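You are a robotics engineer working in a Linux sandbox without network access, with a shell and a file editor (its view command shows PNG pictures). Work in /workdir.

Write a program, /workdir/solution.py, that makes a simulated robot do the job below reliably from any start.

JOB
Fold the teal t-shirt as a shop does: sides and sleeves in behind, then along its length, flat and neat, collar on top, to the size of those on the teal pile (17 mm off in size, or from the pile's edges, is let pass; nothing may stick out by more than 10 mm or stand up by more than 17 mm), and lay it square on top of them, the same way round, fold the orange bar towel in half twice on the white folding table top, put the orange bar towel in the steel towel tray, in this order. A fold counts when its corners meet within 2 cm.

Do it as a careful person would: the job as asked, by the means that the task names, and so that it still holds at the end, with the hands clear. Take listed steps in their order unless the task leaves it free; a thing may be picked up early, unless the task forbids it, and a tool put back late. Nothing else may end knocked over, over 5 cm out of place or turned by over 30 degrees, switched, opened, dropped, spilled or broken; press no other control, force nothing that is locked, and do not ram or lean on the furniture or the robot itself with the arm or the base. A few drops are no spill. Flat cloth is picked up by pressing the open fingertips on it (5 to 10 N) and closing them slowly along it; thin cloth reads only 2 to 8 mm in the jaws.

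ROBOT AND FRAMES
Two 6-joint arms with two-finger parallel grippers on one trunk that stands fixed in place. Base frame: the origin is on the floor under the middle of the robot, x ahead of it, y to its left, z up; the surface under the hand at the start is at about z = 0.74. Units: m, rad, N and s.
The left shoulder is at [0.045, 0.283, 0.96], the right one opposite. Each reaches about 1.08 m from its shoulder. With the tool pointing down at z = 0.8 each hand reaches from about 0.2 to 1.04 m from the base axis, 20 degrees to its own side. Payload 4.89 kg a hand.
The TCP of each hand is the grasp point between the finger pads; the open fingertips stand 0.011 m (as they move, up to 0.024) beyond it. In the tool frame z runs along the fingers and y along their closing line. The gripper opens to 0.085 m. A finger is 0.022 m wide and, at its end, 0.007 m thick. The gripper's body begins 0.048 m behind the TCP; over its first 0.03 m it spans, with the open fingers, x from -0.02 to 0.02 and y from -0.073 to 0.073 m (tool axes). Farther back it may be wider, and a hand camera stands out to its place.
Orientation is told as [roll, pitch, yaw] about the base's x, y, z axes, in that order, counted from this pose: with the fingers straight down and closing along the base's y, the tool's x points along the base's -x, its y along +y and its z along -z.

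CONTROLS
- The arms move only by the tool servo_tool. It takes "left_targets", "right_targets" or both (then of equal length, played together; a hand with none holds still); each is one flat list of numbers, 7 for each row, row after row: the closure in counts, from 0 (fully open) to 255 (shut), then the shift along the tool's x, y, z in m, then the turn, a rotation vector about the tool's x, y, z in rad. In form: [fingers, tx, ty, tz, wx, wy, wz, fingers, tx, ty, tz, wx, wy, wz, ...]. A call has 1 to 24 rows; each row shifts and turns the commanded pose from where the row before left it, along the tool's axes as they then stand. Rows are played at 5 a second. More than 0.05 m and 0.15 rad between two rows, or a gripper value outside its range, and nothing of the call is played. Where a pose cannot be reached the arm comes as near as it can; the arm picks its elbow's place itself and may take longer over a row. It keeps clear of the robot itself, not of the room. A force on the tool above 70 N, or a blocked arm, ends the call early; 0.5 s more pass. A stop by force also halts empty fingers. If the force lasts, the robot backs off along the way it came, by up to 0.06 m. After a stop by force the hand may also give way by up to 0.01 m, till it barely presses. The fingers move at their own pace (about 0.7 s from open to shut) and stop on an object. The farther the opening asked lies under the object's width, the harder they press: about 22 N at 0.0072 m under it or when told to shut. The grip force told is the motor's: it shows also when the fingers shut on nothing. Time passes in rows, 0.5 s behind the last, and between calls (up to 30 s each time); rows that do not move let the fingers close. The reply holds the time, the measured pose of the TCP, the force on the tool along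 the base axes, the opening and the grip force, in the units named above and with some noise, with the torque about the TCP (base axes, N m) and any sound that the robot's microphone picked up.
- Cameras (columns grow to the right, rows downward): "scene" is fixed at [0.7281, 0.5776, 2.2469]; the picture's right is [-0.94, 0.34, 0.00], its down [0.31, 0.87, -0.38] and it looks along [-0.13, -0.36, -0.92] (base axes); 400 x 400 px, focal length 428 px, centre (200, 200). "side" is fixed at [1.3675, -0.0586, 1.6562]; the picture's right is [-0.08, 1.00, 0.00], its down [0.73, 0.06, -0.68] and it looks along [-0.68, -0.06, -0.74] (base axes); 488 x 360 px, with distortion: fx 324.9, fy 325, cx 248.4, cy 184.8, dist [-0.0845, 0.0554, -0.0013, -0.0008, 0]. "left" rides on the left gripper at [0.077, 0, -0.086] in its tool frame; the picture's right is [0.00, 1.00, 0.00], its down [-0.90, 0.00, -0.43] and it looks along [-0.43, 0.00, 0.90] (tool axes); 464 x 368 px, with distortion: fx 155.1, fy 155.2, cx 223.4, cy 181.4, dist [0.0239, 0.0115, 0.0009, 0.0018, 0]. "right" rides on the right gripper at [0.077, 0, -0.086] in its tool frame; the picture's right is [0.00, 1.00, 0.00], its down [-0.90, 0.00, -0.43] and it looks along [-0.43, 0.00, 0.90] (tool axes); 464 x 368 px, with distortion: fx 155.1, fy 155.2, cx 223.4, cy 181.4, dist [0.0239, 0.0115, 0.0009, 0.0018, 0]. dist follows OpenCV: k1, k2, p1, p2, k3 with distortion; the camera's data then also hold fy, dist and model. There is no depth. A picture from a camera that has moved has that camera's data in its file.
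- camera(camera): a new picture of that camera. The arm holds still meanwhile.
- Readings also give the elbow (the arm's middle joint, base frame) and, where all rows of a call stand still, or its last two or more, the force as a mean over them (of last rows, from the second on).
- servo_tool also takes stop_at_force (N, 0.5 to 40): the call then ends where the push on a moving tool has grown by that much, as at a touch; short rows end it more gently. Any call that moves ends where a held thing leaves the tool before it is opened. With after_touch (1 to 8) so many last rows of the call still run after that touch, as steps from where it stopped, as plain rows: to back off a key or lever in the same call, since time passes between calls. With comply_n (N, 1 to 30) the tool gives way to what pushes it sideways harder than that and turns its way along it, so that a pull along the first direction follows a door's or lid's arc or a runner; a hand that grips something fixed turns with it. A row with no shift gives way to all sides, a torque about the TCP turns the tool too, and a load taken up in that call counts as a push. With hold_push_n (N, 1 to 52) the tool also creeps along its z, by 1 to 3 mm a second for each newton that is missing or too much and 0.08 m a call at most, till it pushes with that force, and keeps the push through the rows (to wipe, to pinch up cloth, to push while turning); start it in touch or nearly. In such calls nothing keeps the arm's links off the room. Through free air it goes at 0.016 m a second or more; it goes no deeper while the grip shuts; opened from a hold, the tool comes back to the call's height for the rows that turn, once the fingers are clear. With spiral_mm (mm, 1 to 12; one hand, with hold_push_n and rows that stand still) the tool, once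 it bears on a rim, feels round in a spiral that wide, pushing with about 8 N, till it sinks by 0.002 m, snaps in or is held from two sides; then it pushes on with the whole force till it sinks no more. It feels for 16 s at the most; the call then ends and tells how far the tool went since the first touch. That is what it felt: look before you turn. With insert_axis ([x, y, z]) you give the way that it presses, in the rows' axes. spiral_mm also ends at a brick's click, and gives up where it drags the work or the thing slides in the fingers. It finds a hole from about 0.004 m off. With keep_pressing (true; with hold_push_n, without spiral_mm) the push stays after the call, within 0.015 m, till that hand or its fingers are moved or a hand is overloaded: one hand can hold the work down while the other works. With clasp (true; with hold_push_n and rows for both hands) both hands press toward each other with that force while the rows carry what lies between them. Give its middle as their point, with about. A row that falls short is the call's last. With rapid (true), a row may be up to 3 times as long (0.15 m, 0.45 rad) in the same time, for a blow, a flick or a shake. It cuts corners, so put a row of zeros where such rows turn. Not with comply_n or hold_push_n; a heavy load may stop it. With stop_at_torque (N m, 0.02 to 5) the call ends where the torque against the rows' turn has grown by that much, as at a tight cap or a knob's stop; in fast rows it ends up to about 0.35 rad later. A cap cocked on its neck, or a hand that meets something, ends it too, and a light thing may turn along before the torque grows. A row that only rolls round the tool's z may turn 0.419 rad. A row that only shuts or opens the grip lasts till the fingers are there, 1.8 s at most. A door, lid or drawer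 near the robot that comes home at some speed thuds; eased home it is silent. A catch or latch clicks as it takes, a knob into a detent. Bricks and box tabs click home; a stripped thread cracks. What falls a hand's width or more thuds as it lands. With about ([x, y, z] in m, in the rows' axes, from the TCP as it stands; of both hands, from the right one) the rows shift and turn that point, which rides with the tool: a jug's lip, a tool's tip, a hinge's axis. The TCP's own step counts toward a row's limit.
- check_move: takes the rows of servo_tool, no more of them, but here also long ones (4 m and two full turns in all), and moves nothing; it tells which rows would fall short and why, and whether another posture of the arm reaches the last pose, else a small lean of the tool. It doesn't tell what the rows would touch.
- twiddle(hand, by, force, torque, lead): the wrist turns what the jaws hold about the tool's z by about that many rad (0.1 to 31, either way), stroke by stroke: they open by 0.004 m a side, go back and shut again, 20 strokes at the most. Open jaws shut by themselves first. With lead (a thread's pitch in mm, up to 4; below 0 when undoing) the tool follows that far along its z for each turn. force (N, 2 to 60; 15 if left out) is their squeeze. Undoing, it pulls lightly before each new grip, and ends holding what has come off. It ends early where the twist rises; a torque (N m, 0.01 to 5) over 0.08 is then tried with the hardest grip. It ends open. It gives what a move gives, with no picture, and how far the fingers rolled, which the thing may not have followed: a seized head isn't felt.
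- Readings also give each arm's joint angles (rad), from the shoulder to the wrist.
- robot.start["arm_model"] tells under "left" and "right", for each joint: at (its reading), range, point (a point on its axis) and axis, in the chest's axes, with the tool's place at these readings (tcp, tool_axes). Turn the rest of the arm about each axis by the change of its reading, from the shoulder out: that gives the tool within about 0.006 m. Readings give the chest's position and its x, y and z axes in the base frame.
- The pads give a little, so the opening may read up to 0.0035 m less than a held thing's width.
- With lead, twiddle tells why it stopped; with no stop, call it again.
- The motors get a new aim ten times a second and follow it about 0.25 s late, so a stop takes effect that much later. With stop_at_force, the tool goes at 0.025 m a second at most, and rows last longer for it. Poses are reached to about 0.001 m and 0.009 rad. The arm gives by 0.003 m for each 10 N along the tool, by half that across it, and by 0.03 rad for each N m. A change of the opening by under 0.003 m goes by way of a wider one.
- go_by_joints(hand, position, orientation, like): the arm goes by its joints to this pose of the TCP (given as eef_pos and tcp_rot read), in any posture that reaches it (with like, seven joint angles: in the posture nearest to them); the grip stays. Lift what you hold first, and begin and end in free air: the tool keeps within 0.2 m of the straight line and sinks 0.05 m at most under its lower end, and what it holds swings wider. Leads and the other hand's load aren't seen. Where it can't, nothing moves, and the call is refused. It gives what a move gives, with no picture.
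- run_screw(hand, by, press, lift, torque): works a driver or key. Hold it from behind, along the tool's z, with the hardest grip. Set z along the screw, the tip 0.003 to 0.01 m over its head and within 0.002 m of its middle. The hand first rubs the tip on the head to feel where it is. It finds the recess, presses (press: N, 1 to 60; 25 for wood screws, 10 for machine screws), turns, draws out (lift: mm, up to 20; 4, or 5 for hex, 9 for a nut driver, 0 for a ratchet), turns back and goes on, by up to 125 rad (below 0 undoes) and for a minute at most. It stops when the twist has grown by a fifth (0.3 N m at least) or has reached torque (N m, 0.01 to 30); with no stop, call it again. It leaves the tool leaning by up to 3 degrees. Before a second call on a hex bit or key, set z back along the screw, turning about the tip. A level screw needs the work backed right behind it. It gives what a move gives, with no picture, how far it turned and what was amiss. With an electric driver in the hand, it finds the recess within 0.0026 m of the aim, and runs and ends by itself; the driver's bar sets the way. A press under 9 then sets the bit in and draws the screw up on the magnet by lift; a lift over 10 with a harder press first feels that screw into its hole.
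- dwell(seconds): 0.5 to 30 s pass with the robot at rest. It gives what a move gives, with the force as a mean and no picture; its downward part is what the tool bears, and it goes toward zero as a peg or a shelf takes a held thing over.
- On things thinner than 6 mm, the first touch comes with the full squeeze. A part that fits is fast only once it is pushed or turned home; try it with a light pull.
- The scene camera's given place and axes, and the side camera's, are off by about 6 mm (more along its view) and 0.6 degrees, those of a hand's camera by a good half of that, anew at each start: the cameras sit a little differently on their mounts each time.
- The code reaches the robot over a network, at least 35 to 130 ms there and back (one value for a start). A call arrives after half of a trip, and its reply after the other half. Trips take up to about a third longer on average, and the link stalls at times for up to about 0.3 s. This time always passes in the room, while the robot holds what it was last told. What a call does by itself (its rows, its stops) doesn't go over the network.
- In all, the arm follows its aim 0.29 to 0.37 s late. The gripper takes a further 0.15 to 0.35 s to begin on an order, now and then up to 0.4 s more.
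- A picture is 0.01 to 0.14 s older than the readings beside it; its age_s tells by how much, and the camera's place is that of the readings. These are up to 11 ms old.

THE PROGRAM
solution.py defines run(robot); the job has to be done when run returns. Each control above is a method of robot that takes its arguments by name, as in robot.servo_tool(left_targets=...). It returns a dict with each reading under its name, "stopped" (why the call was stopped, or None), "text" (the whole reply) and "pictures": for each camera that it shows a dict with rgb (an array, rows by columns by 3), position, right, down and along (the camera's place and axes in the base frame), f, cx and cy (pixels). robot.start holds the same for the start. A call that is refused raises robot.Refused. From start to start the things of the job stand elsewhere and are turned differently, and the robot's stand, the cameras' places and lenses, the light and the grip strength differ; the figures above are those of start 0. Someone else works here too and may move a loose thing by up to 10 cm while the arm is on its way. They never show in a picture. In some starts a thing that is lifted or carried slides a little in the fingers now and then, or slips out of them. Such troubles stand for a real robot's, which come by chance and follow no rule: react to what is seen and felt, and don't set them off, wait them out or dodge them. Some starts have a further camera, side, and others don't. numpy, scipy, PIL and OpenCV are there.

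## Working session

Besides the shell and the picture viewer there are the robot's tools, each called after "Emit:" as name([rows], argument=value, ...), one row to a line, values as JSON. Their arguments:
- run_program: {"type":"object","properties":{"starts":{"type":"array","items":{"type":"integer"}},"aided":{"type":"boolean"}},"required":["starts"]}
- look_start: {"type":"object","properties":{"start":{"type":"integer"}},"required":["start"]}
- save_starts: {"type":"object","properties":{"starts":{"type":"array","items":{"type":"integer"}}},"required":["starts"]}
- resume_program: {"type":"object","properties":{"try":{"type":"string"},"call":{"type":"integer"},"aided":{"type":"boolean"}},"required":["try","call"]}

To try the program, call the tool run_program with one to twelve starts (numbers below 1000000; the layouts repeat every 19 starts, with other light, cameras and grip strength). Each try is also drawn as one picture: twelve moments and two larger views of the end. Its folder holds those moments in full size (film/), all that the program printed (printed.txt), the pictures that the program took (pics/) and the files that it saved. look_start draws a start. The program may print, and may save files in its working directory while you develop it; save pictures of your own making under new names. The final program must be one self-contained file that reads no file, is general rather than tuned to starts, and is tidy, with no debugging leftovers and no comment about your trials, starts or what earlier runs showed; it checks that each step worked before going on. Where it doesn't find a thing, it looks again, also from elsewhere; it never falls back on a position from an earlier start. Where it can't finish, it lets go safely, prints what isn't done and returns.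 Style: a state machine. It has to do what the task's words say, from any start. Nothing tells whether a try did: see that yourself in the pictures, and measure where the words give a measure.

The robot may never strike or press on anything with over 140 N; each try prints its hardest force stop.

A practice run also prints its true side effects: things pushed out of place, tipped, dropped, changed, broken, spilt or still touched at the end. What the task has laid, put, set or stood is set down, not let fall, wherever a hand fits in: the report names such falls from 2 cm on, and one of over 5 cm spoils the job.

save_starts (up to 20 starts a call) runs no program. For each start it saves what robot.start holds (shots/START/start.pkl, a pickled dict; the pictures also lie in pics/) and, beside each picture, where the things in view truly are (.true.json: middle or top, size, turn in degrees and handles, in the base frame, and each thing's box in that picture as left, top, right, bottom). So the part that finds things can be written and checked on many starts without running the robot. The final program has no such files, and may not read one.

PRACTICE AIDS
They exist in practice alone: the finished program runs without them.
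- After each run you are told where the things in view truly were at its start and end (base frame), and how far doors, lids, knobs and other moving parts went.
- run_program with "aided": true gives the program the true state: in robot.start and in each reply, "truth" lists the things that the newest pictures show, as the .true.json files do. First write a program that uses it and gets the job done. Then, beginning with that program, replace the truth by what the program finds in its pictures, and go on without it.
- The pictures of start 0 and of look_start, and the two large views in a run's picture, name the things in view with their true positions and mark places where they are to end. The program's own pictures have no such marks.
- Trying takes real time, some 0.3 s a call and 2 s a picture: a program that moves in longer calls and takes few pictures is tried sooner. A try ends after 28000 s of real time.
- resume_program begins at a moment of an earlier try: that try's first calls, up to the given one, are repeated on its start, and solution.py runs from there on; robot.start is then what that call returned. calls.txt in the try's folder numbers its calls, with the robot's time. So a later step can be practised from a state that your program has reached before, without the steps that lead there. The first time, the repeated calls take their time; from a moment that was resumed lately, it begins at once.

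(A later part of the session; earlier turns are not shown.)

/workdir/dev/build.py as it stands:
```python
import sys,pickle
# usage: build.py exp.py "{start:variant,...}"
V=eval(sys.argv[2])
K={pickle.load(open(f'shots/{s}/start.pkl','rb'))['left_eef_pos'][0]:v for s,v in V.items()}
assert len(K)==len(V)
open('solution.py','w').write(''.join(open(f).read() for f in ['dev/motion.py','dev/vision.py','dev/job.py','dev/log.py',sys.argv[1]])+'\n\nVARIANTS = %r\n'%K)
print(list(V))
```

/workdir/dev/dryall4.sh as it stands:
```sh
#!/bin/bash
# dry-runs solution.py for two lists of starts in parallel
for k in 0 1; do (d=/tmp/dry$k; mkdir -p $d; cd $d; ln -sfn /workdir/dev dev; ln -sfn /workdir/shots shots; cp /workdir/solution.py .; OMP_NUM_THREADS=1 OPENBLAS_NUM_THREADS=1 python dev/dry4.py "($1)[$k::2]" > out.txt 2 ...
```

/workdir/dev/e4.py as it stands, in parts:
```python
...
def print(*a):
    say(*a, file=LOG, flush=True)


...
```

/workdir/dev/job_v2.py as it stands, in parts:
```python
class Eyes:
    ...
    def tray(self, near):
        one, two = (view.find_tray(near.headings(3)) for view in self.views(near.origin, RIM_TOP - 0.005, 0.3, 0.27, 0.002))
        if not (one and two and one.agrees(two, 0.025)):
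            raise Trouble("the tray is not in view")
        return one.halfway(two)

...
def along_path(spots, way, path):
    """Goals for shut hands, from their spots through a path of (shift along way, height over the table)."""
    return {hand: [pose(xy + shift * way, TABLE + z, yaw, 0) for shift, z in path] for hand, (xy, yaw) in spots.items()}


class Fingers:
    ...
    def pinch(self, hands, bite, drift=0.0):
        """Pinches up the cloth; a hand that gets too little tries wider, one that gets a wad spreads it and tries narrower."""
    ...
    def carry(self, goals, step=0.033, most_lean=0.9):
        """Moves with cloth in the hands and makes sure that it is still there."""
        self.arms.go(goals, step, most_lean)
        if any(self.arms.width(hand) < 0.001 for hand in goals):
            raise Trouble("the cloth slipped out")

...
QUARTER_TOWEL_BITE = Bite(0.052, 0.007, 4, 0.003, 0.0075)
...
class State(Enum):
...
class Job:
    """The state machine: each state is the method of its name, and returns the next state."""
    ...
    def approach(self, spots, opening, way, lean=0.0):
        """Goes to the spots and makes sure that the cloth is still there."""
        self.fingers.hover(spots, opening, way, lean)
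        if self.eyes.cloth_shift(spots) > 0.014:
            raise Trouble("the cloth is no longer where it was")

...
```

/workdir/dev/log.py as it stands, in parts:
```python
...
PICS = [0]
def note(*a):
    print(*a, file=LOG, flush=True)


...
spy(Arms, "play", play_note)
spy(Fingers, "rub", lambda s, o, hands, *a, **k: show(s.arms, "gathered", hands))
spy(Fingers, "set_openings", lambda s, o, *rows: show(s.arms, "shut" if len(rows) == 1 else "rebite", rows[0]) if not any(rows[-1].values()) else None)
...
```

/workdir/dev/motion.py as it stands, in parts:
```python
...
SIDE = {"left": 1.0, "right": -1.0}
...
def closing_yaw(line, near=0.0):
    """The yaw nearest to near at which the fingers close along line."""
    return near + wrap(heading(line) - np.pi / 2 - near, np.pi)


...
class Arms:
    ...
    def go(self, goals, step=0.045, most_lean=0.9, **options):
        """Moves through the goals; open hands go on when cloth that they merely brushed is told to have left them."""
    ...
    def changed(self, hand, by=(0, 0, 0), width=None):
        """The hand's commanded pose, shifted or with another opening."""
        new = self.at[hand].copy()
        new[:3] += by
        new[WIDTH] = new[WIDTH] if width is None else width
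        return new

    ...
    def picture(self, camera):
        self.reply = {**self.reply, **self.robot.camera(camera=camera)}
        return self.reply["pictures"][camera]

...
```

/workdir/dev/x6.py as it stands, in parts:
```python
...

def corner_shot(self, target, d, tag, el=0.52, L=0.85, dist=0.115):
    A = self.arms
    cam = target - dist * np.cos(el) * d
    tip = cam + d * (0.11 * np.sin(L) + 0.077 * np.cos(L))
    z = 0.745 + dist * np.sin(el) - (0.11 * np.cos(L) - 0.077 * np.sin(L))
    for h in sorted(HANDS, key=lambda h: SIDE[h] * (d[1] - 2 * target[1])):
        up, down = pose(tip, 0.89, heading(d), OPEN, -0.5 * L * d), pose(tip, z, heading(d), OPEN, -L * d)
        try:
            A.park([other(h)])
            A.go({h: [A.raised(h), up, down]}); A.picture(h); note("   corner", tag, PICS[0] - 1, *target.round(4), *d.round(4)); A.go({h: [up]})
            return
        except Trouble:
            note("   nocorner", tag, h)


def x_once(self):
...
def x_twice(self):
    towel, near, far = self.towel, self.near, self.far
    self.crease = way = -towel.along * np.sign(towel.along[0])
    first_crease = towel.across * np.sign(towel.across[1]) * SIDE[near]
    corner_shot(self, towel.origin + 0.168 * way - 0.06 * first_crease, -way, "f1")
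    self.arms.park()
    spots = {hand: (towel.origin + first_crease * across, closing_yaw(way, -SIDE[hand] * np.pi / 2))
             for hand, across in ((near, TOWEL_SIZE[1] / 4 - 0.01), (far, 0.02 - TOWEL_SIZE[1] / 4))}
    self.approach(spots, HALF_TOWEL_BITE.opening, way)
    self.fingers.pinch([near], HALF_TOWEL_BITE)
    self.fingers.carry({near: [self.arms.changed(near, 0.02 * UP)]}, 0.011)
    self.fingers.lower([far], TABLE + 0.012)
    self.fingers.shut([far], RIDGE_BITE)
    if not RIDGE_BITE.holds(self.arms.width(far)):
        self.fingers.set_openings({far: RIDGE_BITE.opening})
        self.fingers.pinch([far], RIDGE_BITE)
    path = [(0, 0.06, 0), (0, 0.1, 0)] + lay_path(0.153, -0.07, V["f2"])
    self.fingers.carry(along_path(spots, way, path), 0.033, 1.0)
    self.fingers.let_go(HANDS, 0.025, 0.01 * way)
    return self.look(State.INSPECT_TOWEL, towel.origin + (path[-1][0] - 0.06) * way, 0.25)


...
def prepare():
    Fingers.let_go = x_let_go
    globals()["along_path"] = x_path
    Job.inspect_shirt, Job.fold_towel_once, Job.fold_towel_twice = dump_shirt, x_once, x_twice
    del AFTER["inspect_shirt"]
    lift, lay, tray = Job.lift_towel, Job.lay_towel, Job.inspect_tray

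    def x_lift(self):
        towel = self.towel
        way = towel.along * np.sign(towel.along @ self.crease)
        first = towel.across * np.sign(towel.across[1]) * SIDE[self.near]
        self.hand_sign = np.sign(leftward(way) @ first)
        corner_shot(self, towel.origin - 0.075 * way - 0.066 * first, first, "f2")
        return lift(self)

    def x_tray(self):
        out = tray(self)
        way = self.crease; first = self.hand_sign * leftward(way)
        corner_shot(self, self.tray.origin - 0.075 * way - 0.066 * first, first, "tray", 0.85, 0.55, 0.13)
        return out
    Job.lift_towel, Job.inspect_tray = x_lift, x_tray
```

View /workdir/dev/o0.png

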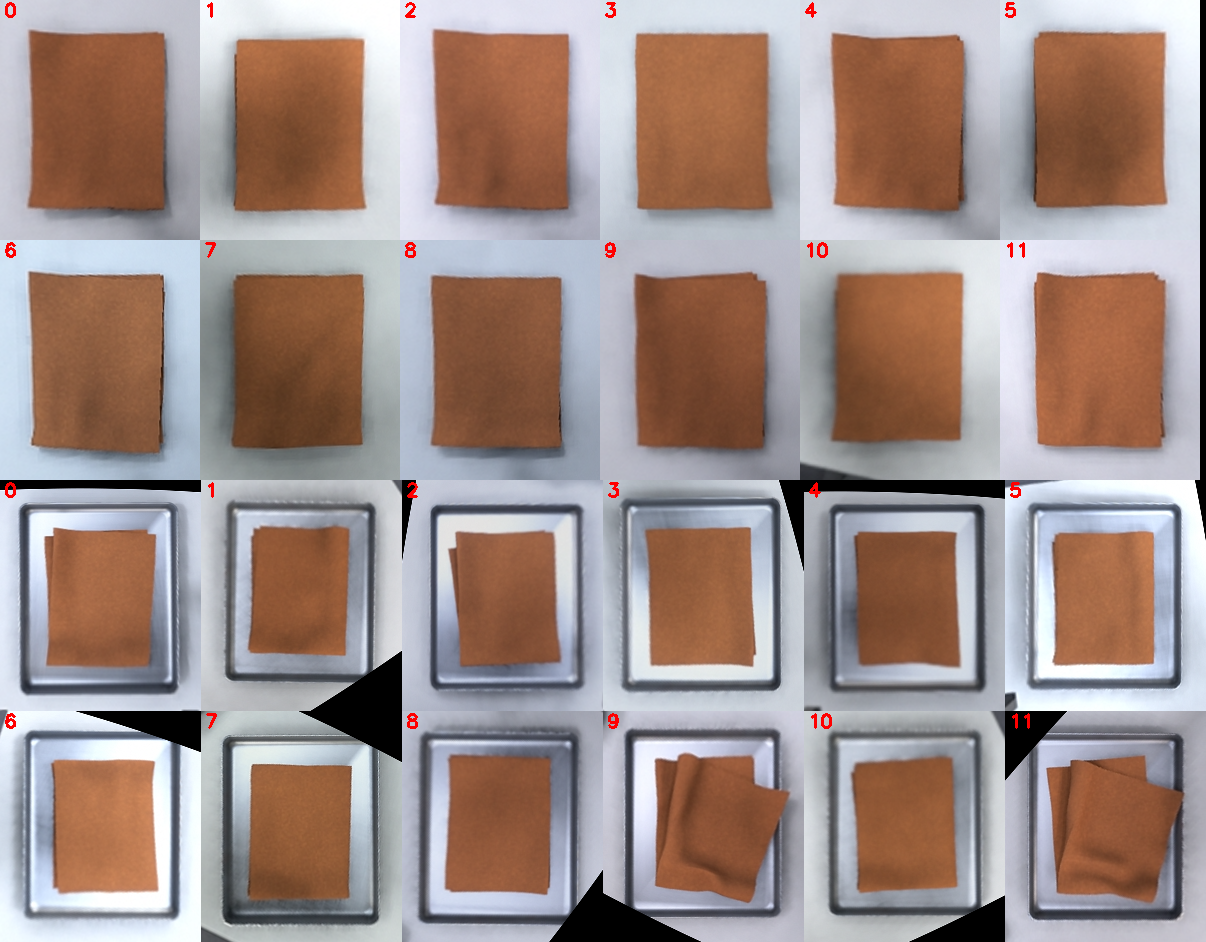

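View /workdir/dev/o.png

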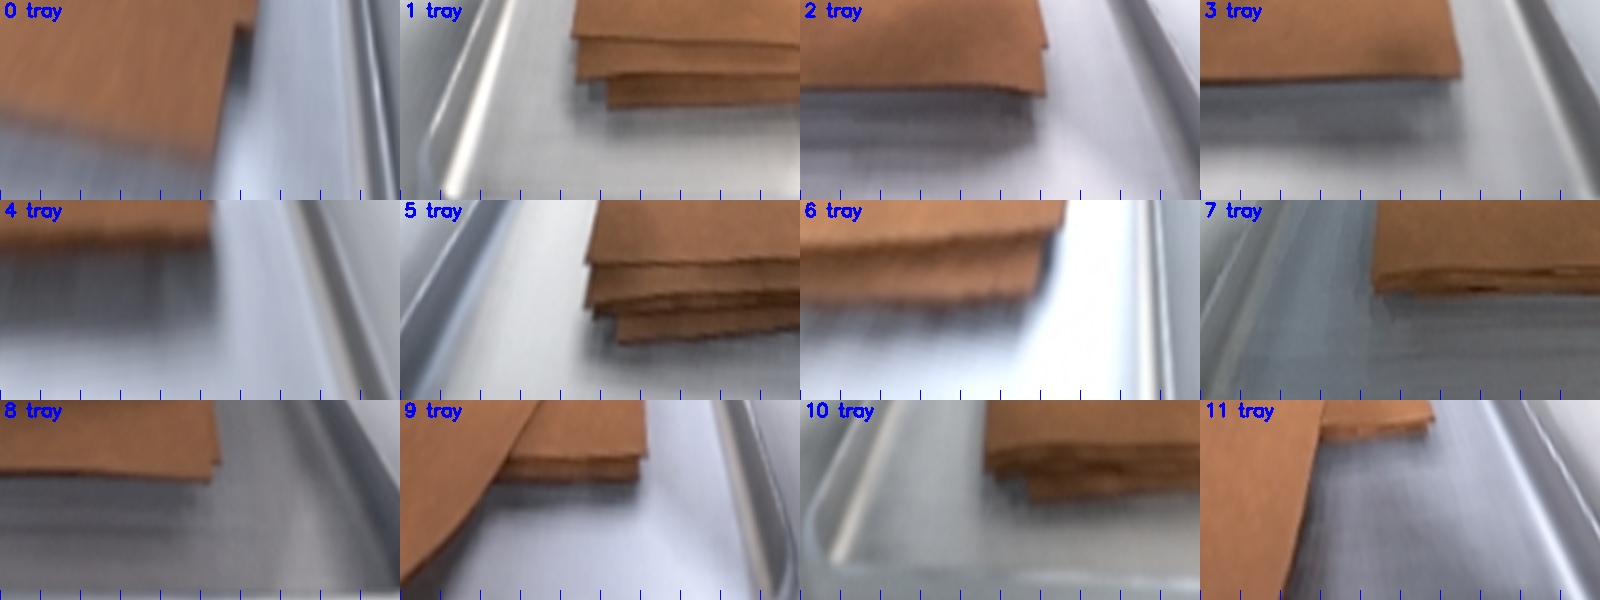

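```bash
cd /workdir; for d in runs/016_* runs/017_* runs/018_*; do echo -n "$(basename $d) "; sed -n '/^LIFT_TOWEL/,$p' $d/log.txt | grep "gathered\|shut t\|rebite\|carried\|TROUBLE\|CUT\|END" | sed -e 's/\[[^]]*\] w/w/g' -e 's/ t=[0-9.]* real=[0-9]*//' -e 's/ | [lr]//' -e 's/^ *//' -e 's/gathered/G/; s/carried/C/; s/stopped in row.*//; s/ Fz/ z/' -e "s/'shirt': 'the shirt is not folded and on the pile'//"| tr '\n' ';' | cut -c1-230; echo; done | grep -v '^$'
```

```text
016_start11 G  w16.4 f1 z3.0;shut  w5.8 f17 z4.9;C  w3.8 f32 z-0.1;C  w3.8 f32 z-0.7;C  w3.8 f32 z0.2;END {};
016_start15 G  w15.1 f2 z3.6;shut  w6.5 f9 z4.7;rebite  w4.3 f37 z0.0;C  w4.3 f37 z0.1;C  w4.0 f36 z-0.6;C  w4.0 f37 z0.6;END {};
016_start21 G  w14.6 f3 z3.2;shut  w6.2 f11 z5.5;rebite  w4.9 f27 z0.4;C  w4.9 f27 z-0.7;C  w4.9 f27 z-0.1;C  w4.9 f26 z-0.1;END {};
016_start26 G  w17.0 f3 z3.8;shut  w6.0 f24 z5.8;C  w5.5 f21 z-0.5;C  w5.5 f21 z-0.6;C  w5.5 f21 z0.5;END {};
016_start28 G  w15.8 f1 z2.9;shut  w7.1 f10 z5.0;rebite  w4.4 f32 z1.1;C  w4.3 f32 z-0.2;C  w4.3 f32 z-1.0;C  w4.3 f32 z0.5;END {};
016_start29 G  w16.2 f0 z4.0;shut  w4.8 f42 z5.8;C  w3.9 f42 z-0.8;C  w3.6 f42 z-0.9;C  w3.6 f42 z1.1;END {};
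016_start31 G  w15.9 f2 z2.2;shut  w7.3 f16 z4.7;C  w6.3 f13 z-1.8;C  w6.3 f13 z-0.6;C  w6.1 f13 z-0.1;END {};
016_start33 G  w16.9 f3 z3.8;shut  w5.6 f24 z7.3;C  w4.7 f22 z-0.4;C  w4.7 f22 z-0.4;C  w4.7 f22 z1.5;END {};
016_start37 G  w16.4 f1 z3.7;shut  w6.0 f19 z3.9;C  w5.6 f18 z-0.6;C  w5.3 f17 z0.4;C  w5.3 f17 z0.2;END {};
016_start38 G  w16.1 f1 z3.2;shut  w7.2 f5 z3.9;rebite  w3.3 f44 z1.0;C  w3.3 f44 z0.1;C  w3.3 f43 z-0.7;C  w3.3 f44 z0.1;END {};
016_start41 G  w16.0 f3 z3.0;shut  w6.4 f10 z6.4;rebite  w4.9 f30 z0.8;C  w4.6 f30 z-0.4;C  w4.6 f30 z0.0;C  w4.6 f29 z0.6;END {};
016_start51 G  w15.8 f0 z4.9;shut  w7.2 f7 z4.5;rebite  w4.9 f21 z0.0;C  w4.3 f21 z-0.2;C  w4.3 f22 z-0.2;C  w4.3 f22 z0.5;END {};
017_start0 G  w15.7 f2 z4.0;shut  w5.9 f11 z5.4;rebite  w5.9 f12 z0.5;rebite  w4.9 f22 z0.3;C  w4.9 f21 z0.0;C  w4.8 f22 z-0.7;C  w4.8 f22 z0.3;END {'folds': "the towel's corners do not meet"};
017_start13 G  w16.9 f2 z3.9;shut  w5.6 f16 z5.9;C  w5.0 f14 z-1.1;C  w4.8 f12 z-0.8;C  w4.8 f13 z0.4;END {};
017_start14 G  w16.0 f1 z2.7;shut  w2.3 f8 z3.2;rebite  w2.0 f24 z2.8;G  w15.9 f0 z4.2;shut  w4.3 f6 z5.5;rebite  w2.5 f12 z0.5;rebite  w2.5 f21 z0.1;G  w16.7 f0 z3.8;shut  w2.5 f24 z3.5;TROUBLE the fingers get no good hold of the cloth  w62.
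017_start15 G  w14.0 f1 z4.8;shut  w5.4 f5 z3.1;rebite  w2.3 f13 z-0.4;rebite  w2.1 f37 z-0.6;G  w15.9 f0 z2.6;shut  w3.4 f6 z4.5;rebite  w1.7 f26 z0.4;G  w16.0 f0 z3.3;shut  w1.9 f37 z3.8;TROUBLE the fingers get no good hold of the cloth  w6
017_start16 G  w16.0 f3 z3.5;shut  w6.9 f6 z4.5;rebite  w3.8 f45 z0.6;C  w3.8 f45 z-0.9;C  w3.8 f45 z-0.2;C  w3.8 f45 z0.0;END {};
017_start17 G  w16.5 f2 z4.2;shut  w6.9 f13 z4.9;rebite  w4.4 f39 z0.8;C  w4.0 f38 z-0.5;C  w4.0 f38 z0.3;C  w4.0 f39 z-0.4;END {};
017_start18 G  w16.2 f0 z4.2;shut  w6.1 f12 z4.5;rebite  w4.5 f33 z1.8;C  w4.5 f33 z-0.2;C  w4.5 f32 z-0.1;C  w4.5 f33 z-0.2;END {};
017_start2 G  w16.0 f0 z3.3;shut  w4.8 f40 z6.3;C  w4.1 f41 z-0.1;C  w4.1 f41 z-0.3;C  w4.1 f41 z-1.2;END {};
017_start3 G  w15.4 f1 z3.8;shut  w2.6 f6 z3.2;rebite  w2.6 f22 z2.6;G  w15.5 f0 z4.3;shut  w2.0 f28 z2.5;G  w15.4 f0 z3.7;shut  w3.1 f3 z2.2;rebite  w2.1 f28 z2.8;TROUBLE the fingers get no good hold of the cloth  w62.0 f0 z0.4 | r w85.3 f0
017_start6 G  w15.9 f0 z4.7;shut  w7.3 f6 z6.5;rebite  w4.4 f28 z1.1;C  w4.4 f28 z-0.1;C  w4.4 f28 z-0.4;C  w4.4 f28 z-0.2;END {};
017_start8 G  w15.7 f0 z2.2;shut  w0.0 f17 z3.9;G  w15.9 f0 z3.2;shut  w0.0 f16 z3.1;G  w15.8 f0 z3.4;shut  w0.0 f16 z4.4;TROUBLE the fingers get no good hold of the cloth  w61.8 f0 z0.5 | r w85.2 f0 Fz0.0;G  w16.1 f0 z3.4;shut  w0.1 f17 z3.
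017_start9 G  w16.4 f1 z2.7;shut  w4.3 f10 z3.0;rebite  w3.5 f18 z3.1;C  w3.5 f18 z-0.9;C  w3.5 f18 z-1.2;C  w3.5 f18 z0.0;END {};
018_start0 G  w16.0 f2 z2.1;shut  w5.5 f16 z4.6;C  w5.2 f15 z-0.7;C  w5.2 f15 z-0.6;C  w5.2 f15 z-0.3;END {};
018_start1 G  w16.4 f0 z3.2;shut  w6.5 f14 z6.0;rebite  w4.3 f32 z0.5;C  w4.3 f33 z-0.4;C  w4.2 f33 z0.1;C  w4.2 f33 z-0.7;END {};
018_start10 G  w15.7 f0 z3.9;shut  w5.8 f19 z4.5;C  w5.1 f18 z-0.9;C  w5.1 f17 z1.1;C  w5.1 f17 z-0.4;END {};
018_start11 G  w16.5 f3 z3.1;shut  w3.5 f32 z12.2;C  w3.5 f32 z0.3;C  w3.1 f32 z-1.0;C  w3.1 f32 z0.5;END {, 'tray': "the towel lies over the tray's rim", 'folds': "the towel's corners do not meet"};
018_start2 G  w15.9 f2 z2.3;shut  w4.9 f26 z5.5;C  w3.4 f42 z-0.4;C  w3.4 f41 z-0.6;C  w3.4 f40 z0.0;END {};
018_start3 G  w15.7 f2 z4.8;shut  w7.3 f8 z4.5;rebite  w5.0 f28 z1.0;C  w5.0 f28 z-0.5;C  w5.0 f28 z-0.9;C  w5.0 f28 z0.1;END {};
018_start4 G  w15.7 f2 z4.9;shut  w8.1 f6 z4.3;rebite  w4.5 f23 z1.6;C  w4.1 f23 z-0.2;C  w4.1 f23 z0.8;C  w4.1 f23 z0.8;END {};
018_start5 G  w16.4 f0 z4.8;shut  w4.9 f39 z4.4;C  w4.2 f40 z0.3;C  w4.2 f39 z-0.5;C  w4.2 f40 z-0.9;C  w4.2 f40 z0.3;END {};
018_start6 G  w16.0 f0 z2.4;shut  w7.7 f4 z3.4;rebite  w4.7 f18 z4.2;C  w4.5 f18 z0.1;C  w4.0 f28 z-0.7;C  w4.0 f28 z-0.3;END {};
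018_start7 G  w15.3 f1 z2.9;shut  w5.8 f16 z5.1;C  w5.5 f15 z0.5;C  w4.8 f15 z-0.1;C  w4.8 f15 z0.3;END {};
018_start8 G  w14.5 f1 z3.7;shut  w5.8 f14 z5.0;C  w5.2 f14 z-0.5;C  w5.2 f13 z-0.9;C  w5.2 f14 z-0.2;END {};
018_start9 CUT ;G ;shut  w6.0 f24 z9.1;C  w2.3 f23 z0.4;C  w2.3 f24 z0.1;C  w2.3 f23 z0.2;END {, 'tray': "the towel lies over the tray's rim", 'folds': "the towel's corners do not meet"};
```

```bash
cd /workdir; for d in runs/015_*; do echo "$(basename $d) "; sed -n '/^LIFT_TOWEL/,$p' $d/log.txt | grep "METHOD\|shut t\|rebite\|carried\|TROUBLE\|CUT\|END\|  fit" | sed -e 's/\[[^]]*\] w/w/g' -e 's/ t=[0-9.]* real=[0-9]*//' -e 's/ | [lr]//' -e 's/^ *//' -e 's/gathered/G/; s/carried/C/; s/stopped in row.*//; s/ Fz[-0-9.]*//' -e "s/'shirt': 'the shirt is not folded and on the pile'//" -e 's/fit.*err/err/; s/extent.*//' | tr '\n' ';' | sed 's/METHOD/\n   /g' | cut -c1-200; echo; done | grep -v '^$'
```

```text
015_start13 
    ('narrow', 0.04, 0.029);shut  w6.7 f8;rebite  w5.1 f21;C  w4.8 f21;C  w4.8 f21;C  w4.3 f21;err 0.0019 0.0060 ;
    ('narrow', 0.036, 0.025);shut  w6.5 f6;rebite  w4.7 f20;C  w4.7 f22;C  w4.4 f21;C  w4.4 f20;err 0.0013 0.0038 ;
    ('narrow', 0.044, 0.033);shut  w9.4 f20;rebite  w7.4 f10;rebite  w6.4 f12;C  w5.0 f21;C  w4.6 f20;END {};
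015_start14 
    ('pleat', 0.04, 0.012, 0.6);shut  w2.0 f9;rebite  w2.0 f24;C  w2.0 f24;C  w2.0 f24;C  w2.0 f24;err 0.0069 0.0233 ;
    ('pleat', 0.05, 0.012, 0.6);shut  w4.9 f24;C  w4.5 f23;C  w4.5 f24;C  w4.5 f24;TROUBLE the towel lies in no known shape  w85.1 f0 | r w85.0 f0 Fz-0.1;TROUBLE the towel lies in no known shape  w85.
015_start16 
    ('under', 0.03, 0.7);shut  w2.2 f45;shut  w1.9 f24;C  w1.9 f25;C  w1.9 f25;C  w1.9 f25;err 0.0116 0.0405 ;
    ('under', 0.035, 0.7);shut  w1.5 f37;shut  w0.1 f33;TROUBLE the cloth slipped out  w0.1 f33 | r w84.9 f0 Fz0.6;err 0.0105 0.0337 ;
    ('under', 0.035, 0.7);shut  w6.3 f8;rebite  w2.4 f6;rebite  w1.5 f45;shut  w0.9 f44;CUT ;TROUBLE ;err 0.0130 0.0420 ;
    ('under', 0.035, 0.7);shut  w1.6 f44;shut  w4.4 f9;rebite  w3.7 f45;C  w3.7 f44;C  w3.7 f44;C  w3.7 f45;TROUBLE the towel lies in no known shape  w85.1 f0 | r w85.3 f0 Fz-0.1;TROUBLE the towel lie
015_start19 
    ('narrow', 0.04, 0.029);shut  w6.3 f14;C  w4.0 f42;C  w4.0 f42;C  w4.0 f42;err 0.0016 0.0041 ;
    ('narrow', 0.036, 0.025);shut  w7.2 f8;rebite  w4.4 f42;C  w4.4 f42;C  w4.0 f42;C  w4.0 f42;err 0.0017 0.0044 ;
    ('narrow', 0.044, 0.033);shut  w7.3 f34;C  w4.6 f42;C  w3.7 f41;END {};
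015_start22 
    ('under', 0.03, 0.7);shut  w5.5 f4;rebite  w4.0 f27;shut  w12.9 f26;rebite  w4.1 f27;C  w3.7 f27;C  w3.7 f27;C  w4.1 f27;err 0.0063 0.0279 ;
    ('under', 0.035, 0.7);shut  w4.2 f4;rebite  w2.7 f13;rebite  w2.7 f27;shut  w6.7 f4;rebite  w2.3 f27;C  w2.3 f27;C  w2.3 f26;C  w2.3 f27;err 0.0108 0.0280 ;
    ('under', 0.03, 0.7);shut  w3.0 f6;rebite  w1.9 f27;shut  w4.0 f26;C  w3.3 f27;C  w2.7 f26;END {, 'tray': "the towel lies over the tray's rim", 'folds': "the towel's corners do not meet"};
015_start24 
    ('pleat', 0.04, 0.012, 0.6);shut  w0.0 f17;TROUBLE the cloth slipped out  w84.7 f0 | r w0.0 f18 Fz0.4;err 0.0017 0.0045 ;
    ('pleat', 0.04, 0.012, 0.6);shut  w6.3 f2;rebite  w2.9 f4;rebite  w2.3 f16;C  w2.3 f16;C  w2.3 f16;C  w2.3 f16;err 0.0105 0.0309 ;
    ('pleat', 0.05, 0.012, 0.6);shut  w7.6 f17;C  w3.0 f7;C  w3.0 f6;C  w3.0 f6;err 0.0087 0.0323 ;
    ('pleat', 0.04, 0.012, 0.3);shut  w3.6 f22;C  w3.6 f21;C  w3.3 f22;END {, 'tray': "the towel lies over the tray's rim", 'folds': "the towel's corners do not meet"};
015_start25 
    ('narrow', 0.04, 0.029);shut  w6.3 f10;rebite  w4.9 f22;C  w4.3 f22;C  w4.3 f22;C  w4.3 f22;err 0.0012 0.0039 ;
    ('narrow', 0.036, 0.025);shut  w4.7 f22;C  w4.5 f22;C  w4.5 f22;C  w4.5 f22;err 0.0012 0.0041 ;
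    ('narrow', 0.044, 0.033);shut  w5.2 f22;C  w4.5 f22;C  w4.4 f22;END {};
015_start32 
    ('pleat', 0.04, 0.012, 0.6);shut  w1.7 f44;C  w1.7 f44;C  w1.7 f44;C  w1.7 f44;err 0.0077 0.0308 ;
    ('pleat', 0.05, 0.012, 0.6);shut  w4.5 f8;rebite  w3.4 f28;C  w3.5 f27;C  w3.5 f26;C  w3.5 f26;TROUBLE the towel lies in no known shape  w82.9 f0 | r w85.1 f0 Fz-0.7;TROUBLE the towel lies in no k
015_start34 
    ('under', 0.03, 0.7);shut  w2.5 f25;shut  w4.8 f5;rebite  w4.0 f27;C  w3.3 f26;C  w3.3 f27;C  w3.3 f27;err 0.0034 0.0118 ;
    ('under', 0.035, 0.7);shut  w1.8 f26;shut  w4.5 f27;C  w3.8 f27;C  w3.8 f26;C  w3.8 f27;err 0.0037 0.0155 ;
    ('under', 0.03, 0.7);shut  w2.8 f7;rebite  w2.4 f26;shut  w3.9 f10;rebite  w3.1 f20;C  w3.1 f20;C  w3.1 f20;END {, 'tray': "the towel lies over the tray's rim", 'folds': "the towel's corners do no
015_start35 
    ('deepen', 0.04, 0.029, 0.012, 0.7);shut  w6.1 f8;rebite  w4.0 f42;shut  w4.4 f42;C  w3.9 f42;C  w3.9 f42;C  w3.9 f42;err 0.0025 0.0054 ;
    ('deepen', 0.036, 0.025, 0.014, 0.8);shut  w6.5 f17;CUT ;shut  w4.9 f35;C  w4.2 f34;C  w4.2 f34;C  w4.2 f34;err 0.0026 0.0059 ;
    ('deepen', 0.04, 0.029, 0.012, 0.7);shut  w6.4 f11;rebite  w4.1 f42;shut  w4.4 f42;C  w3.9 f42;C  w3.9 f42;END {};
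015_start36 
    ('deepen', 0.04, 0.029, 0.012, 0.7);shut  w6.9 f7;rebite  w3.8 f41;shut  w5.5 f8;rebite  w4.6 f42;C  w3.9 f41;C  w3.9 f41;C  w3.9 f41;err 0.0025 0.0049 ;
    ('deepen', 0.036, 0.025, 0.014, 0.8);shut  w6.1 f10;rebite  w3.6 f40;shut  w4.4 f33;C  w4.1 f33;C  w4.1 f33;C  w4.3 f33;err 0.0028 0.0060 ;
    ('deepen', 0.04, 0.029, 0.012, 0.7);CUT ;shut  w4.1 f40;shut  w4.4 f34;C  w4.4 f33;C  w4.4 f33;END {};
015_start7 
    ('deepen', 0.04, 0.029, 0.012, 0.7);CUT ;shut  w4.9 f23;shut  w6.2 f5;rebite  w5.3 f23;C  w4.8 f23;C  w4.8 f23;C  w4.8 f23;err 0.0012 0.0029 ;
    ('deepen', 0.036, 0.025, 0.014, 0.8);shut  w7.5 f6;rebite  w5.4 f23;shut  w5.3 f21;C  w4.8 f20;C  w4.8 f20;C  w4.8 f20;err 0.0012 0.0030 ;
    ('deepen', 0.04, 0.029, 0.012, 0.7);shut  w6.8 f7;rebite  w5.2 f16;shut  w4.3 f19;C  w3.9 f18;C  w3.4 f17;END {};
```

```bash
cd /workdir; grep -n "QUARTER" dev/job_v2.py; sed -n '/def lift_towel/,/return/p' dev/job_v2.py; python - <<'E'
s=open('dev/x6.py').read()
def rep(a,b):
    global s
    assert s.count(a)==1,(a,s.count(a)); s=s.replace(a,b)
rep('''    corner_shot(self, towel.origin + 0.168 * way - 0.06 * first_crease, -way, "f1")\n''','')
rep('''def corner_shot(self, target, d, tag, el=0.52, L=0.85, dist=0.115):''','''def corner_shot(self, target, d, tag, el=0.36, L=0.85, dist=0.115, also=None):''')
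rep('''*d.round(4)); A.go({h: [up]})
''','''*d.round(4))
            if also is not None:
                A.go({h: [A.changed(h, np.append(also, 0))]}); A.picture(h); note("   corner crease", PICS[0] - 1, *(target + also).round(4), *d.round(4))
                up[:2] += also
            A.go({h: [up]})
''')
rep('''first, "f2")
        return lift(self)
''','''first, "f2", also=0.145 * way)
        hand, (opening, inner) = self.near, V["lift"]
        self.tray = self.eyes.tray(self.tray)
        self.crease = way
        bite = QUARTER_TOWEL_BITE._replace(opening=opening, most=0.009)
        spots = {hand: (towel.origin + way * (0.088 - inner + opening / 2), closing_yaw(way, SIDE[hand] * np.pi / 2))}
        self.approach(spots, opening, way, lean=0.1)
        self.fingers.pinch([hand], bite, drift=-1)
        self.arms.picture(hand); note("   grippics", PICS[0] - 1)
        self.fingers.carry(along_path(spots, -way, [(0.024, 0.045)]), 0.025)
        self.arms.picture(hand)
        self.fingers.carry(along_path(spots, -way, [(0.044, 0.08), (0.084, 0.19)]), 0.025)
        self.arms.picture(hand)
        return State.LAY_TOWEL
''')
rep("Job.lift_towel, Job.inspect_tray = x_lift, x_tray","Job.lift_towel = x_lift")
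open('dev/x7.py','w').write(s)
E
cat > /tmp/v.py <<'E'
A=dict(f2=dict(lean=0.8),lift=(0.046,0.037)); B=dict(f2=dict(lean=0.5),lift=(0.042,0.033)); C=dict(f2=dict(mid=1),lift=(0.042,0.033)); D=dict(f2=dict(mid=1,lean=0.8),lift=(0.046,0.037))
V={0:A,1:A,2:A,3:B,5:B,13:B,14:C,7:C,6:C,9:D,11:D,10:D}
print({s:dict(f1=dict(mid=1),**v) for s,v in V.items()})
E
python dev/build.py dev/x7.py "$(python /tmp/v.py)"; bash dev/dryall4.sh "[0,1,2,3,5,13,14,7,6,9,11,10]" | grep -v "Not done: the shirt is not folded and on the pile$"; grep corner /tmp/dry0/log.txt
```

```text
217:QUARTER_TOWEL_BITE = Bite(0.052, 0.007, 4, 0.003, 0.0075)
529:        self.approach(spots, QUARTER_TOWEL_BITE.opening, way, lean=0.1)
530:        self.fingers.pinch([hand], QUARTER_TOWEL_BITE, drift=-1)
    def lift_towel(self):
        """Takes the towel by its last crease, so that it hangs folded."""
        hand, towel = self.near, self.towel
        self.tray = self.eyes.tray(self.tray)
        self.crease = way = towel.along * np.sign(towel.along @ self.crease)
        spots = {hand: (towel.origin + way * (TOWEL_SIZE[0] / 4 - 0.014), closing_yaw(way, SIDE[hand] * np.pi / 2))}
        self.approach(spots, QUARTER_TOWEL_BITE.opening, way, lean=0.1)
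        self.fingers.pinch([hand], QUARTER_TOWEL_BITE, drift=-1)
        self.fingers.carry(along_path(spots, -way, [(0.018, 0.045), (0.038, 0.08), (0.078, 0.19)]), 0.025)
        return State.LAY_TOWEL
[0, 1, 2, 3, 5, 13, 14, 7, 6, 9, 11, 10]
START 0 calls 66 sim 177 cpu 4
START 2 calls 66 sim 178 cpu 4
START 5 calls 68 sim 178 cpu 4
START 14 calls 66 sim 176 cpu 4
START 6 calls 66 sim 176 cpu 4
START 11 calls 66 sim 179 cpu 4
START 1 calls 68 sim 178 cpu 4
START 3 calls 66 sim 176 cpu 4
START 13 calls 66 sim 176 cpu 4
START 7 calls 67 sim 174 cpu 4
START 9 calls 66 sim 177 cpu 4
START 10 calls 67 sim 175 cpu 4
   corner f2 17 0.6563 -0.0873 -0.1471 0.9891
   corner crease 18 0.5129 -0.1087 -0.1471 0.9891
   corner f2 47 0.6563 -0.0873 -0.147 0.9891
   corner crease 48 0.5129 -0.1086 -0.147 0.9891
   corner f2 77 0.6532 0.0945 0.147 -0.9891
   corner crease 78 0.5098 0.0732 0.147 -0.9891
   corner f2 107 0.6266 -0.0918 -0.1472 0.9891
   corner crease 108 0.4832 -0.1132 -0.1472 0.9891
   corner f2 137 0.6266 -0.0917 -0.1472 0.9891
   corner crease 138 0.4832 -0.1131 -0.1472 0.9891
   corner f2 167 0.6266 -0.0917 -0.1474 0.9891
   corner crease 168 0.4832 -0.1131 -0.1474 0.9891
```

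Emit:
run_program(starts=[0,1,2,3,5,13,14,7,6,9,11,10], aided=true)

```text
start 0: the program ran to its end; ended at 388 s after 190 calls; force stops 0; side effects: none; picture: runs/019_start0/film.png
truly, at the start (base frame, m): teal t-shirt middle [0.689, 0.05, 0.742]; orange bar towel middle [0.774, -0.39, 0.741]; white folding table top top [0.62, 0.05, 0.74], turned 90.0 degrees; towel tray top [0.432, 0.435, 0.744], turned -90.0 degrees; folded teal t-shirt middle [0.74, 0.412, 0.771], turned 119.0 degrees; folded teal t-shirt middle [0.738, 0.423, 0.75], turned 116.0 degrees; steel towel tray middle [0.432, 0.435, 0.75], turned -90.0 degrees
truly, at the end (base frame, m): teal t-shirt middle [0.805, 0.431, 0.8]; orange bar towel middle [0.427, 0.439, 0.748]; white folding table top top [0.62, 0.05, 0.74], turned 90.0 degrees; towel tray top [0.432, 0.435, 0.744], turned -90.0 degrees; steel towel tray middle [0.432, 0.435, 0.75], turned -90.0 degrees; folded teal t-shirt middle [0.74, 0.412, 0.771], turned 119.0 degrees; folded teal t-shirt middle [0.738, 0.423, 0.75], turned 116.0 degrees
LIFT_TOWEL: the fingers get no good hold of the cloth
LIFT_TOWEL: the fingers get no good hold of the cloth
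Not done: the shirt is not folded and on the pile

start 1: the program ran to its end; ended at 230 s after 101 calls; force stops 0; side effects: none; picture: runs/019_start1/film.png
truly, at the start (base frame, m): teal t-shirt middle [0.661, -0.05, 0.742]; orange bar towel middle [0.619, 0.413, 0.741]; white folding table top top [0.73, -0.05, 0.74], turned -90.0 degrees; towel tray top [0.885, -0.49, 0.744], turned 56.0 degrees; folded teal t-shirt middle [0.581, -0.372, 0.771], turned -100.0 degrees; folded teal t-shirt middle [0.577, -0.384, 0.75], turned -103.0 degrees
truly, at the end (base frame, m): teal t-shirt middle [0.52, -0.344, 0.814]; orange bar towel middle [0.883, -0.489, 0.748]; white folding table top top [0.73, -0.05, 0.74], turned -90.0 degrees; towel tray top [0.885, -0.49, 0.744], turned 56.0 degrees; folded teal t-shirt middle [0.581, -0.372, 0.771], turned -100.0 degrees; folded teal t-shirt middle [0.577, -0.384, 0.75], turned -103.0 degrees
Not done: the shirt is not folded and on the pile

start 2: the program ran to its end; ended at 226 s after 99 calls; force stops 0; side effects: none; picture: runs/019_start2/film.png
truly, at the start (base frame, m): teal t-shirt middle [0.739, -0.05, 0.742]; orange bar towel middle [0.785, -0.514, 0.741]; white folding table top top [0.67, -0.05, 0.74], turned 90.0 degrees; towel tray top [0.543, 0.374, 0.744], turned 8.0 degrees; folded teal t-shirt middle [0.834, 0.295, 0.771], turned 94.0 degrees; folded teal t-shirt middle [0.832, 0.301, 0.75], turned 92.0 degrees; steel towel tray middle [0.543, 0.374, 0.75], turned 8.0 degrees
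truly, at the end (base frame, m): teal t-shirt middle [0.899, 0.295, 0.802]; orange bar towel middle [0.535, 0.376, 0.749]; white folding table top top [0.67, -0.05, 0.74], turned 90.0 degrees; towel tray top [0.543, 0.374, 0.744], turned 8.0 degrees; steel towel tray middle [0.543, 0.374, 0.75], turned 8.0 degrees
Not done: the shirt is not folded and on the pile

start 3: the program ran to its end; ended at 199 s after 96 calls; force stops 0; side effects: none; picture: runs/019_start3/film.png
truly, at the start (base frame, m): teal t-shirt middle [0.689, -0.001, 0.742]; orange bar towel middle [0.755, -0.452, 0.741]; white folding table top top [0.62, 0.0, 0.74], turned 90.0 degrees; towel tray top [0.516, 0.42, 0.744], turned 166.0 degrees; steel towel tray middle [0.516, 0.42, 0.75], turned 166.0 degrees
truly, at the end (base frame, m): teal t-shirt middle [0.916, 0.369, 0.792]; orange bar towel middle [0.508, 0.415, 0.748]; white folding table top top [0.62, 0.0, 0.74], turned 90.0 degrees; towel tray top [0.516, 0.42, 0.744], turned 166.0 degrees; steel towel tray middle [0.516, 0.42, 0.75], turned 166.0 degrees
Not done: the shirt is not folded and on the pile

start 5: the program ran to its end; ended at 223 s after 102 calls; force stops 0; side effects: none; picture: runs/019_start5/film.png
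truly, at the start (base frame, m): teal t-shirt middle [0.661, -0.05, 0.742]; orange bar towel middle [0.595, 0.401, 0.741]; white folding table top top [0.73, -0.05, 0.74], turned -90.0 degrees; towel tray top [0.915, -0.502, 0.744], turned -8.0 degrees; folded teal t-shirt middle [0.569, -0.418, 0.771], turned -104.0 degrees; folded teal t-shirt middle [0.565, -0.428, 0.75], turned -106.0 degrees
truly, at the end (base frame, m): teal t-shirt middle [0.485, -0.406, 0.806]; orange bar towel middle [0.914, -0.499, 0.748]; white folding table top top [0.73, -0.05, 0.74], turned -90.0 degrees; towel tray top [0.915, -0.502, 0.744], turned -8.0 degrees; folded teal t-shirt middle [0.569, -0.418, 0.771], turned -104.0 degrees; folded teal t-shirt middle [0.565, -0.428, 0.75], turned -106.0 degrees
Not done: the shirt is not folded and on the pile

start 13: the program ran to its end; ended at 226 s after 100 calls; force stops 0; side effects: none; picture: runs/019_start13/film.png
truly, at the start (base frame, m): teal t-shirt middle [0.689, 0.1, 0.742]; orange bar towel middle [0.77, -0.373, 0.741]; white folding table top top [0.62, 0.1, 0.74], turned 90.0 degrees; towel tray top [0.503, 0.538, 0.744], turned 88.0 degrees; folded teal t-shirt middle [0.76, 0.492, 0.771], turned 90.0 degrees; folded teal t-shirt middle [0.761, 0.502, 0.75], turned 87.0 degrees; steel towel tray middle [0.503, 0.538, 0.75], turned 88.0 degrees
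truly, at the end (base frame, m): teal t-shirt middle [0.83, 0.482, 0.808]; orange bar towel middle [0.504, 0.538, 0.748]; white folding table top top [0.62, 0.1, 0.74], turned 90.0 degrees; towel tray top [0.503, 0.538, 0.744], turned 88.0 degrees; steel towel tray middle [0.503, 0.538, 0.75], turned 88.0 degrees; folded teal t-shirt middle [0.76, 0.492, 0.771], turned 90.0 degrees; folded teal t-shirt middle [0.761, 0.502, 0.75], turned 87.0 degrees
Not done: the shirt is not folded and on the pile

start 14: the program ran to its end; ended at 216 s after 98 calls; force stops 0; side effects: none; picture: runs/019_start14/film.png
truly, at the start (base frame, m): teal t-shirt middle [0.739, -0.001, 0.742]; orange bar towel middle [0.775, -0.437, 0.741]; white folding table top top [0.67, 0.0, 0.74], turned 90.0 degrees; towel tray top [0.553, 0.425, 0.744], turned 3.0 degrees; folded teal t-shirt middle [0.873, 0.297, 0.771], turned 91.0 degrees; steel towel tray middle [0.553, 0.425, 0.75], turned 3.0 degrees; folded teal t-shirt middle [0.874, 0.306, 0.75], turned 88.0 degrees
truly, at the end (base frame, m): teal t-shirt middle [0.95, 0.274, 0.808]; orange bar towel middle [0.554, 0.421, 0.748]; white folding table top top [0.67, 0.0, 0.74], turned 90.0 degrees; towel tray top [0.553, 0.425, 0.744], turned 3.0 degrees; steel towel tray middle [0.553, 0.425, 0.75], turned 3.0 degrees
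Not done: the shirt is not folded and on the pile

start 7: the program ran to its end; ended at 235 s after 103 calls; force stops 0; side effects: none; picture: runs/019_start7/film.png
truly, at the start (base frame, m): teal t-shirt middle [0.661, -0.05, 0.742]; orange bar towel middle [0.634, 0.403, 0.741]; white folding table top top [0.73, -0.05, 0.74], turned -90.0 degrees; towel tray top [0.846, -0.523, 0.744], turned 116.0 degrees; folded teal t-shirt middle [0.549, -0.399, 0.771], turned -81.0 degrees; folded teal t-shirt middle [0.551, -0.402, 0.75], turned -84.0 degrees
truly, at the end (base frame, m): teal t-shirt middle [0.484, -0.381, 0.804]; orange bar towel middle [0.852, -0.532, 0.747]; white folding table top top [0.73, -0.05, 0.74], turned -90.0 degrees; towel tray top [0.846, -0.523, 0.744], turned 116.0 degrees; folded teal t-shirt middle [0.549, -0.399, 0.771], turned -81.0 degrees; folded teal t-shirt middle [0.551, -0.402, 0.75], turned -84.0 degrees
Not done: the shirt is not folded and on the pile

start 6: the program ran to its end; ended at 225 s after 99 calls; force stops 0; side effects: none; picture: runs/019_start6/film.png
truly, at the start (base frame, m): teal t-shirt middle [0.689, 0.05, 0.742]; orange bar towel middle [0.761, -0.377, 0.741]; white folding table top top [0.62, 0.05, 0.74], turned 90.0 degrees; towel tray top [0.437, 0.504, 0.744], turned 108.0 degrees; folded teal t-shirt middle [0.774, 0.404, 0.771], turned 82.0 degrees; folded teal t-shirt middle [0.777, 0.418, 0.75], turned 80.0 degrees; steel towel tray middle [0.437, 0.504, 0.75], turned 108.0 degrees
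truly, at the end (base frame, m): teal t-shirt middle [0.846, 0.392, 0.813]; orange bar towel middle [0.428, 0.509, 0.748]; white folding table top top [0.62, 0.05, 0.74], turned 90.0 degrees; towel tray top [0.437, 0.504, 0.744], turned 108.0 degrees; steel towel tray middle [0.437, 0.504, 0.75], turned 108.0 degrees; folded teal t-shirt middle [0.774, 0.404, 0.771], turned 82.0 degrees
Not done: the shirt is not folded and on the pile

start 9: the program ran to its end; ended at 581 s after 265 calls; force stops 0; side effects: none; picture: runs/019_start9/film.png
truly, at the start (base frame, m): teal t-shirt middle [0.689, 0.1, 0.742]; orange bar towel middle [0.746, -0.328, 0.741]; white folding table top top [0.62, 0.1, 0.74], turned 90.0 degrees; towel tray top [0.491, 0.531, 0.744], turned -64.0 degrees; folded teal t-shirt middle [0.779, 0.421, 0.771], turned 92.0 degrees; folded teal t-shirt middle [0.779, 0.429, 0.75], turned 90.0 degrees
truly, at the end (base frame, m): teal t-shirt middle [0.858, 0.411, 0.798]; orange bar towel middle [0.483, 0.54, 0.75]; white folding table top top [0.62, 0.1, 0.74], turned 90.0 degrees; towel tray top [0.491, 0.531, 0.744], turned -64.0 degrees; steel towel tray middle [0.491, 0.531, 0.75], turned -64.0 degrees; folded teal t-shirt middle [0.779, 0.421, 0.771], turned 92.0 degrees; folded teal t-shirt middle [0.779, 0.429, 0.75], turned 90.0 degrees
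LIFT_TOWEL: the fingers get no good hold of the cloth
LIFT_TOWEL: the fingers get no good hold of the cloth
LIFT_TOWEL: the fingers get no good hold of the cloth
LIFT_TOWEL: the fingers get no good hold of the cloth
Not done: the shirt is not folded and on the pile; the towel's corners do not meet

start 11: the program ran to its end; ended at 572 s after 273 calls; force stops 0; side effects: none; picture: runs/019_start11/film.png
truly, at the start (base frame, m): teal t-shirt middle [0.689, -0.05, 0.742]; orange bar towel middle [0.759, -0.492, 0.741]; white folding table top top [0.62, -0.05, 0.74], turned 90.0 degrees; towel tray top [0.499, 0.361, 0.744], turned -139.0 degrees; folded teal t-shirt middle [0.801, 0.272, 0.771], turned 87.0 degrees; steel towel tray middle [0.499, 0.361, 0.75], turned -139.0 degrees
truly, at the end (base frame, m): teal t-shirt middle [0.881, 0.262, 0.807]; orange bar towel middle [0.502, 0.34, 0.753]; white folding table top top [0.62, -0.05, 0.74], turned 90.0 degrees; towel tray top [0.499, 0.361, 0.744], turned -139.0 degrees; steel towel tray middle [0.499, 0.361, 0.75], turned -139.0 degrees
LIFT_TOWEL: the fingers get no good hold of the cloth
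LIFT_TOWEL: the fingers get no good hold of the cloth
LIFT_TOWEL: the fingers get no good hold of the cloth
LIFT_TOWEL: the fingers get no good hold of the cloth
Not done: the shirt is not folded and on the pile; the towel lies over the tray's rim; the towel's corners do not meet

start 10: the program ran to its end; ended at 203 s after 98 calls; force stops 0; side effects: none; picture: runs/019_start10/film.png
truly, at the start (base frame, m): teal t-shirt middle [0.661, -0.05, 0.742]; orange bar towel middle [0.637, 0.411, 0.741]; white folding table top top [0.73, -0.05, 0.74], turned -90.0 degrees; towel tray top [0.906, -0.454, 0.744], turned 64.0 degrees; folded teal t-shirt middle [0.565, -0.38, 0.771], turned -75.0 degrees; folded teal t-shirt middle [0.567, -0.383, 0.75], turned -77.0 degrees
truly, at the end (base frame, m): teal t-shirt middle [0.502, -0.378, 0.811]; orange bar towel middle [0.906, -0.456, 0.747]; white folding table top top [0.73, -0.05, 0.74], turned -90.0 degrees; towel tray top [0.906, -0.454, 0.744], turned 64.0 degrees; folded teal t-shirt middle [0.565, -0.38, 0.771], turned -75.0 degrees; folded teal t-shirt middle [0.567, -0.383, 0.75], turned -77.0 degrees
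Not done: the shirt is not folded and on the pile
```

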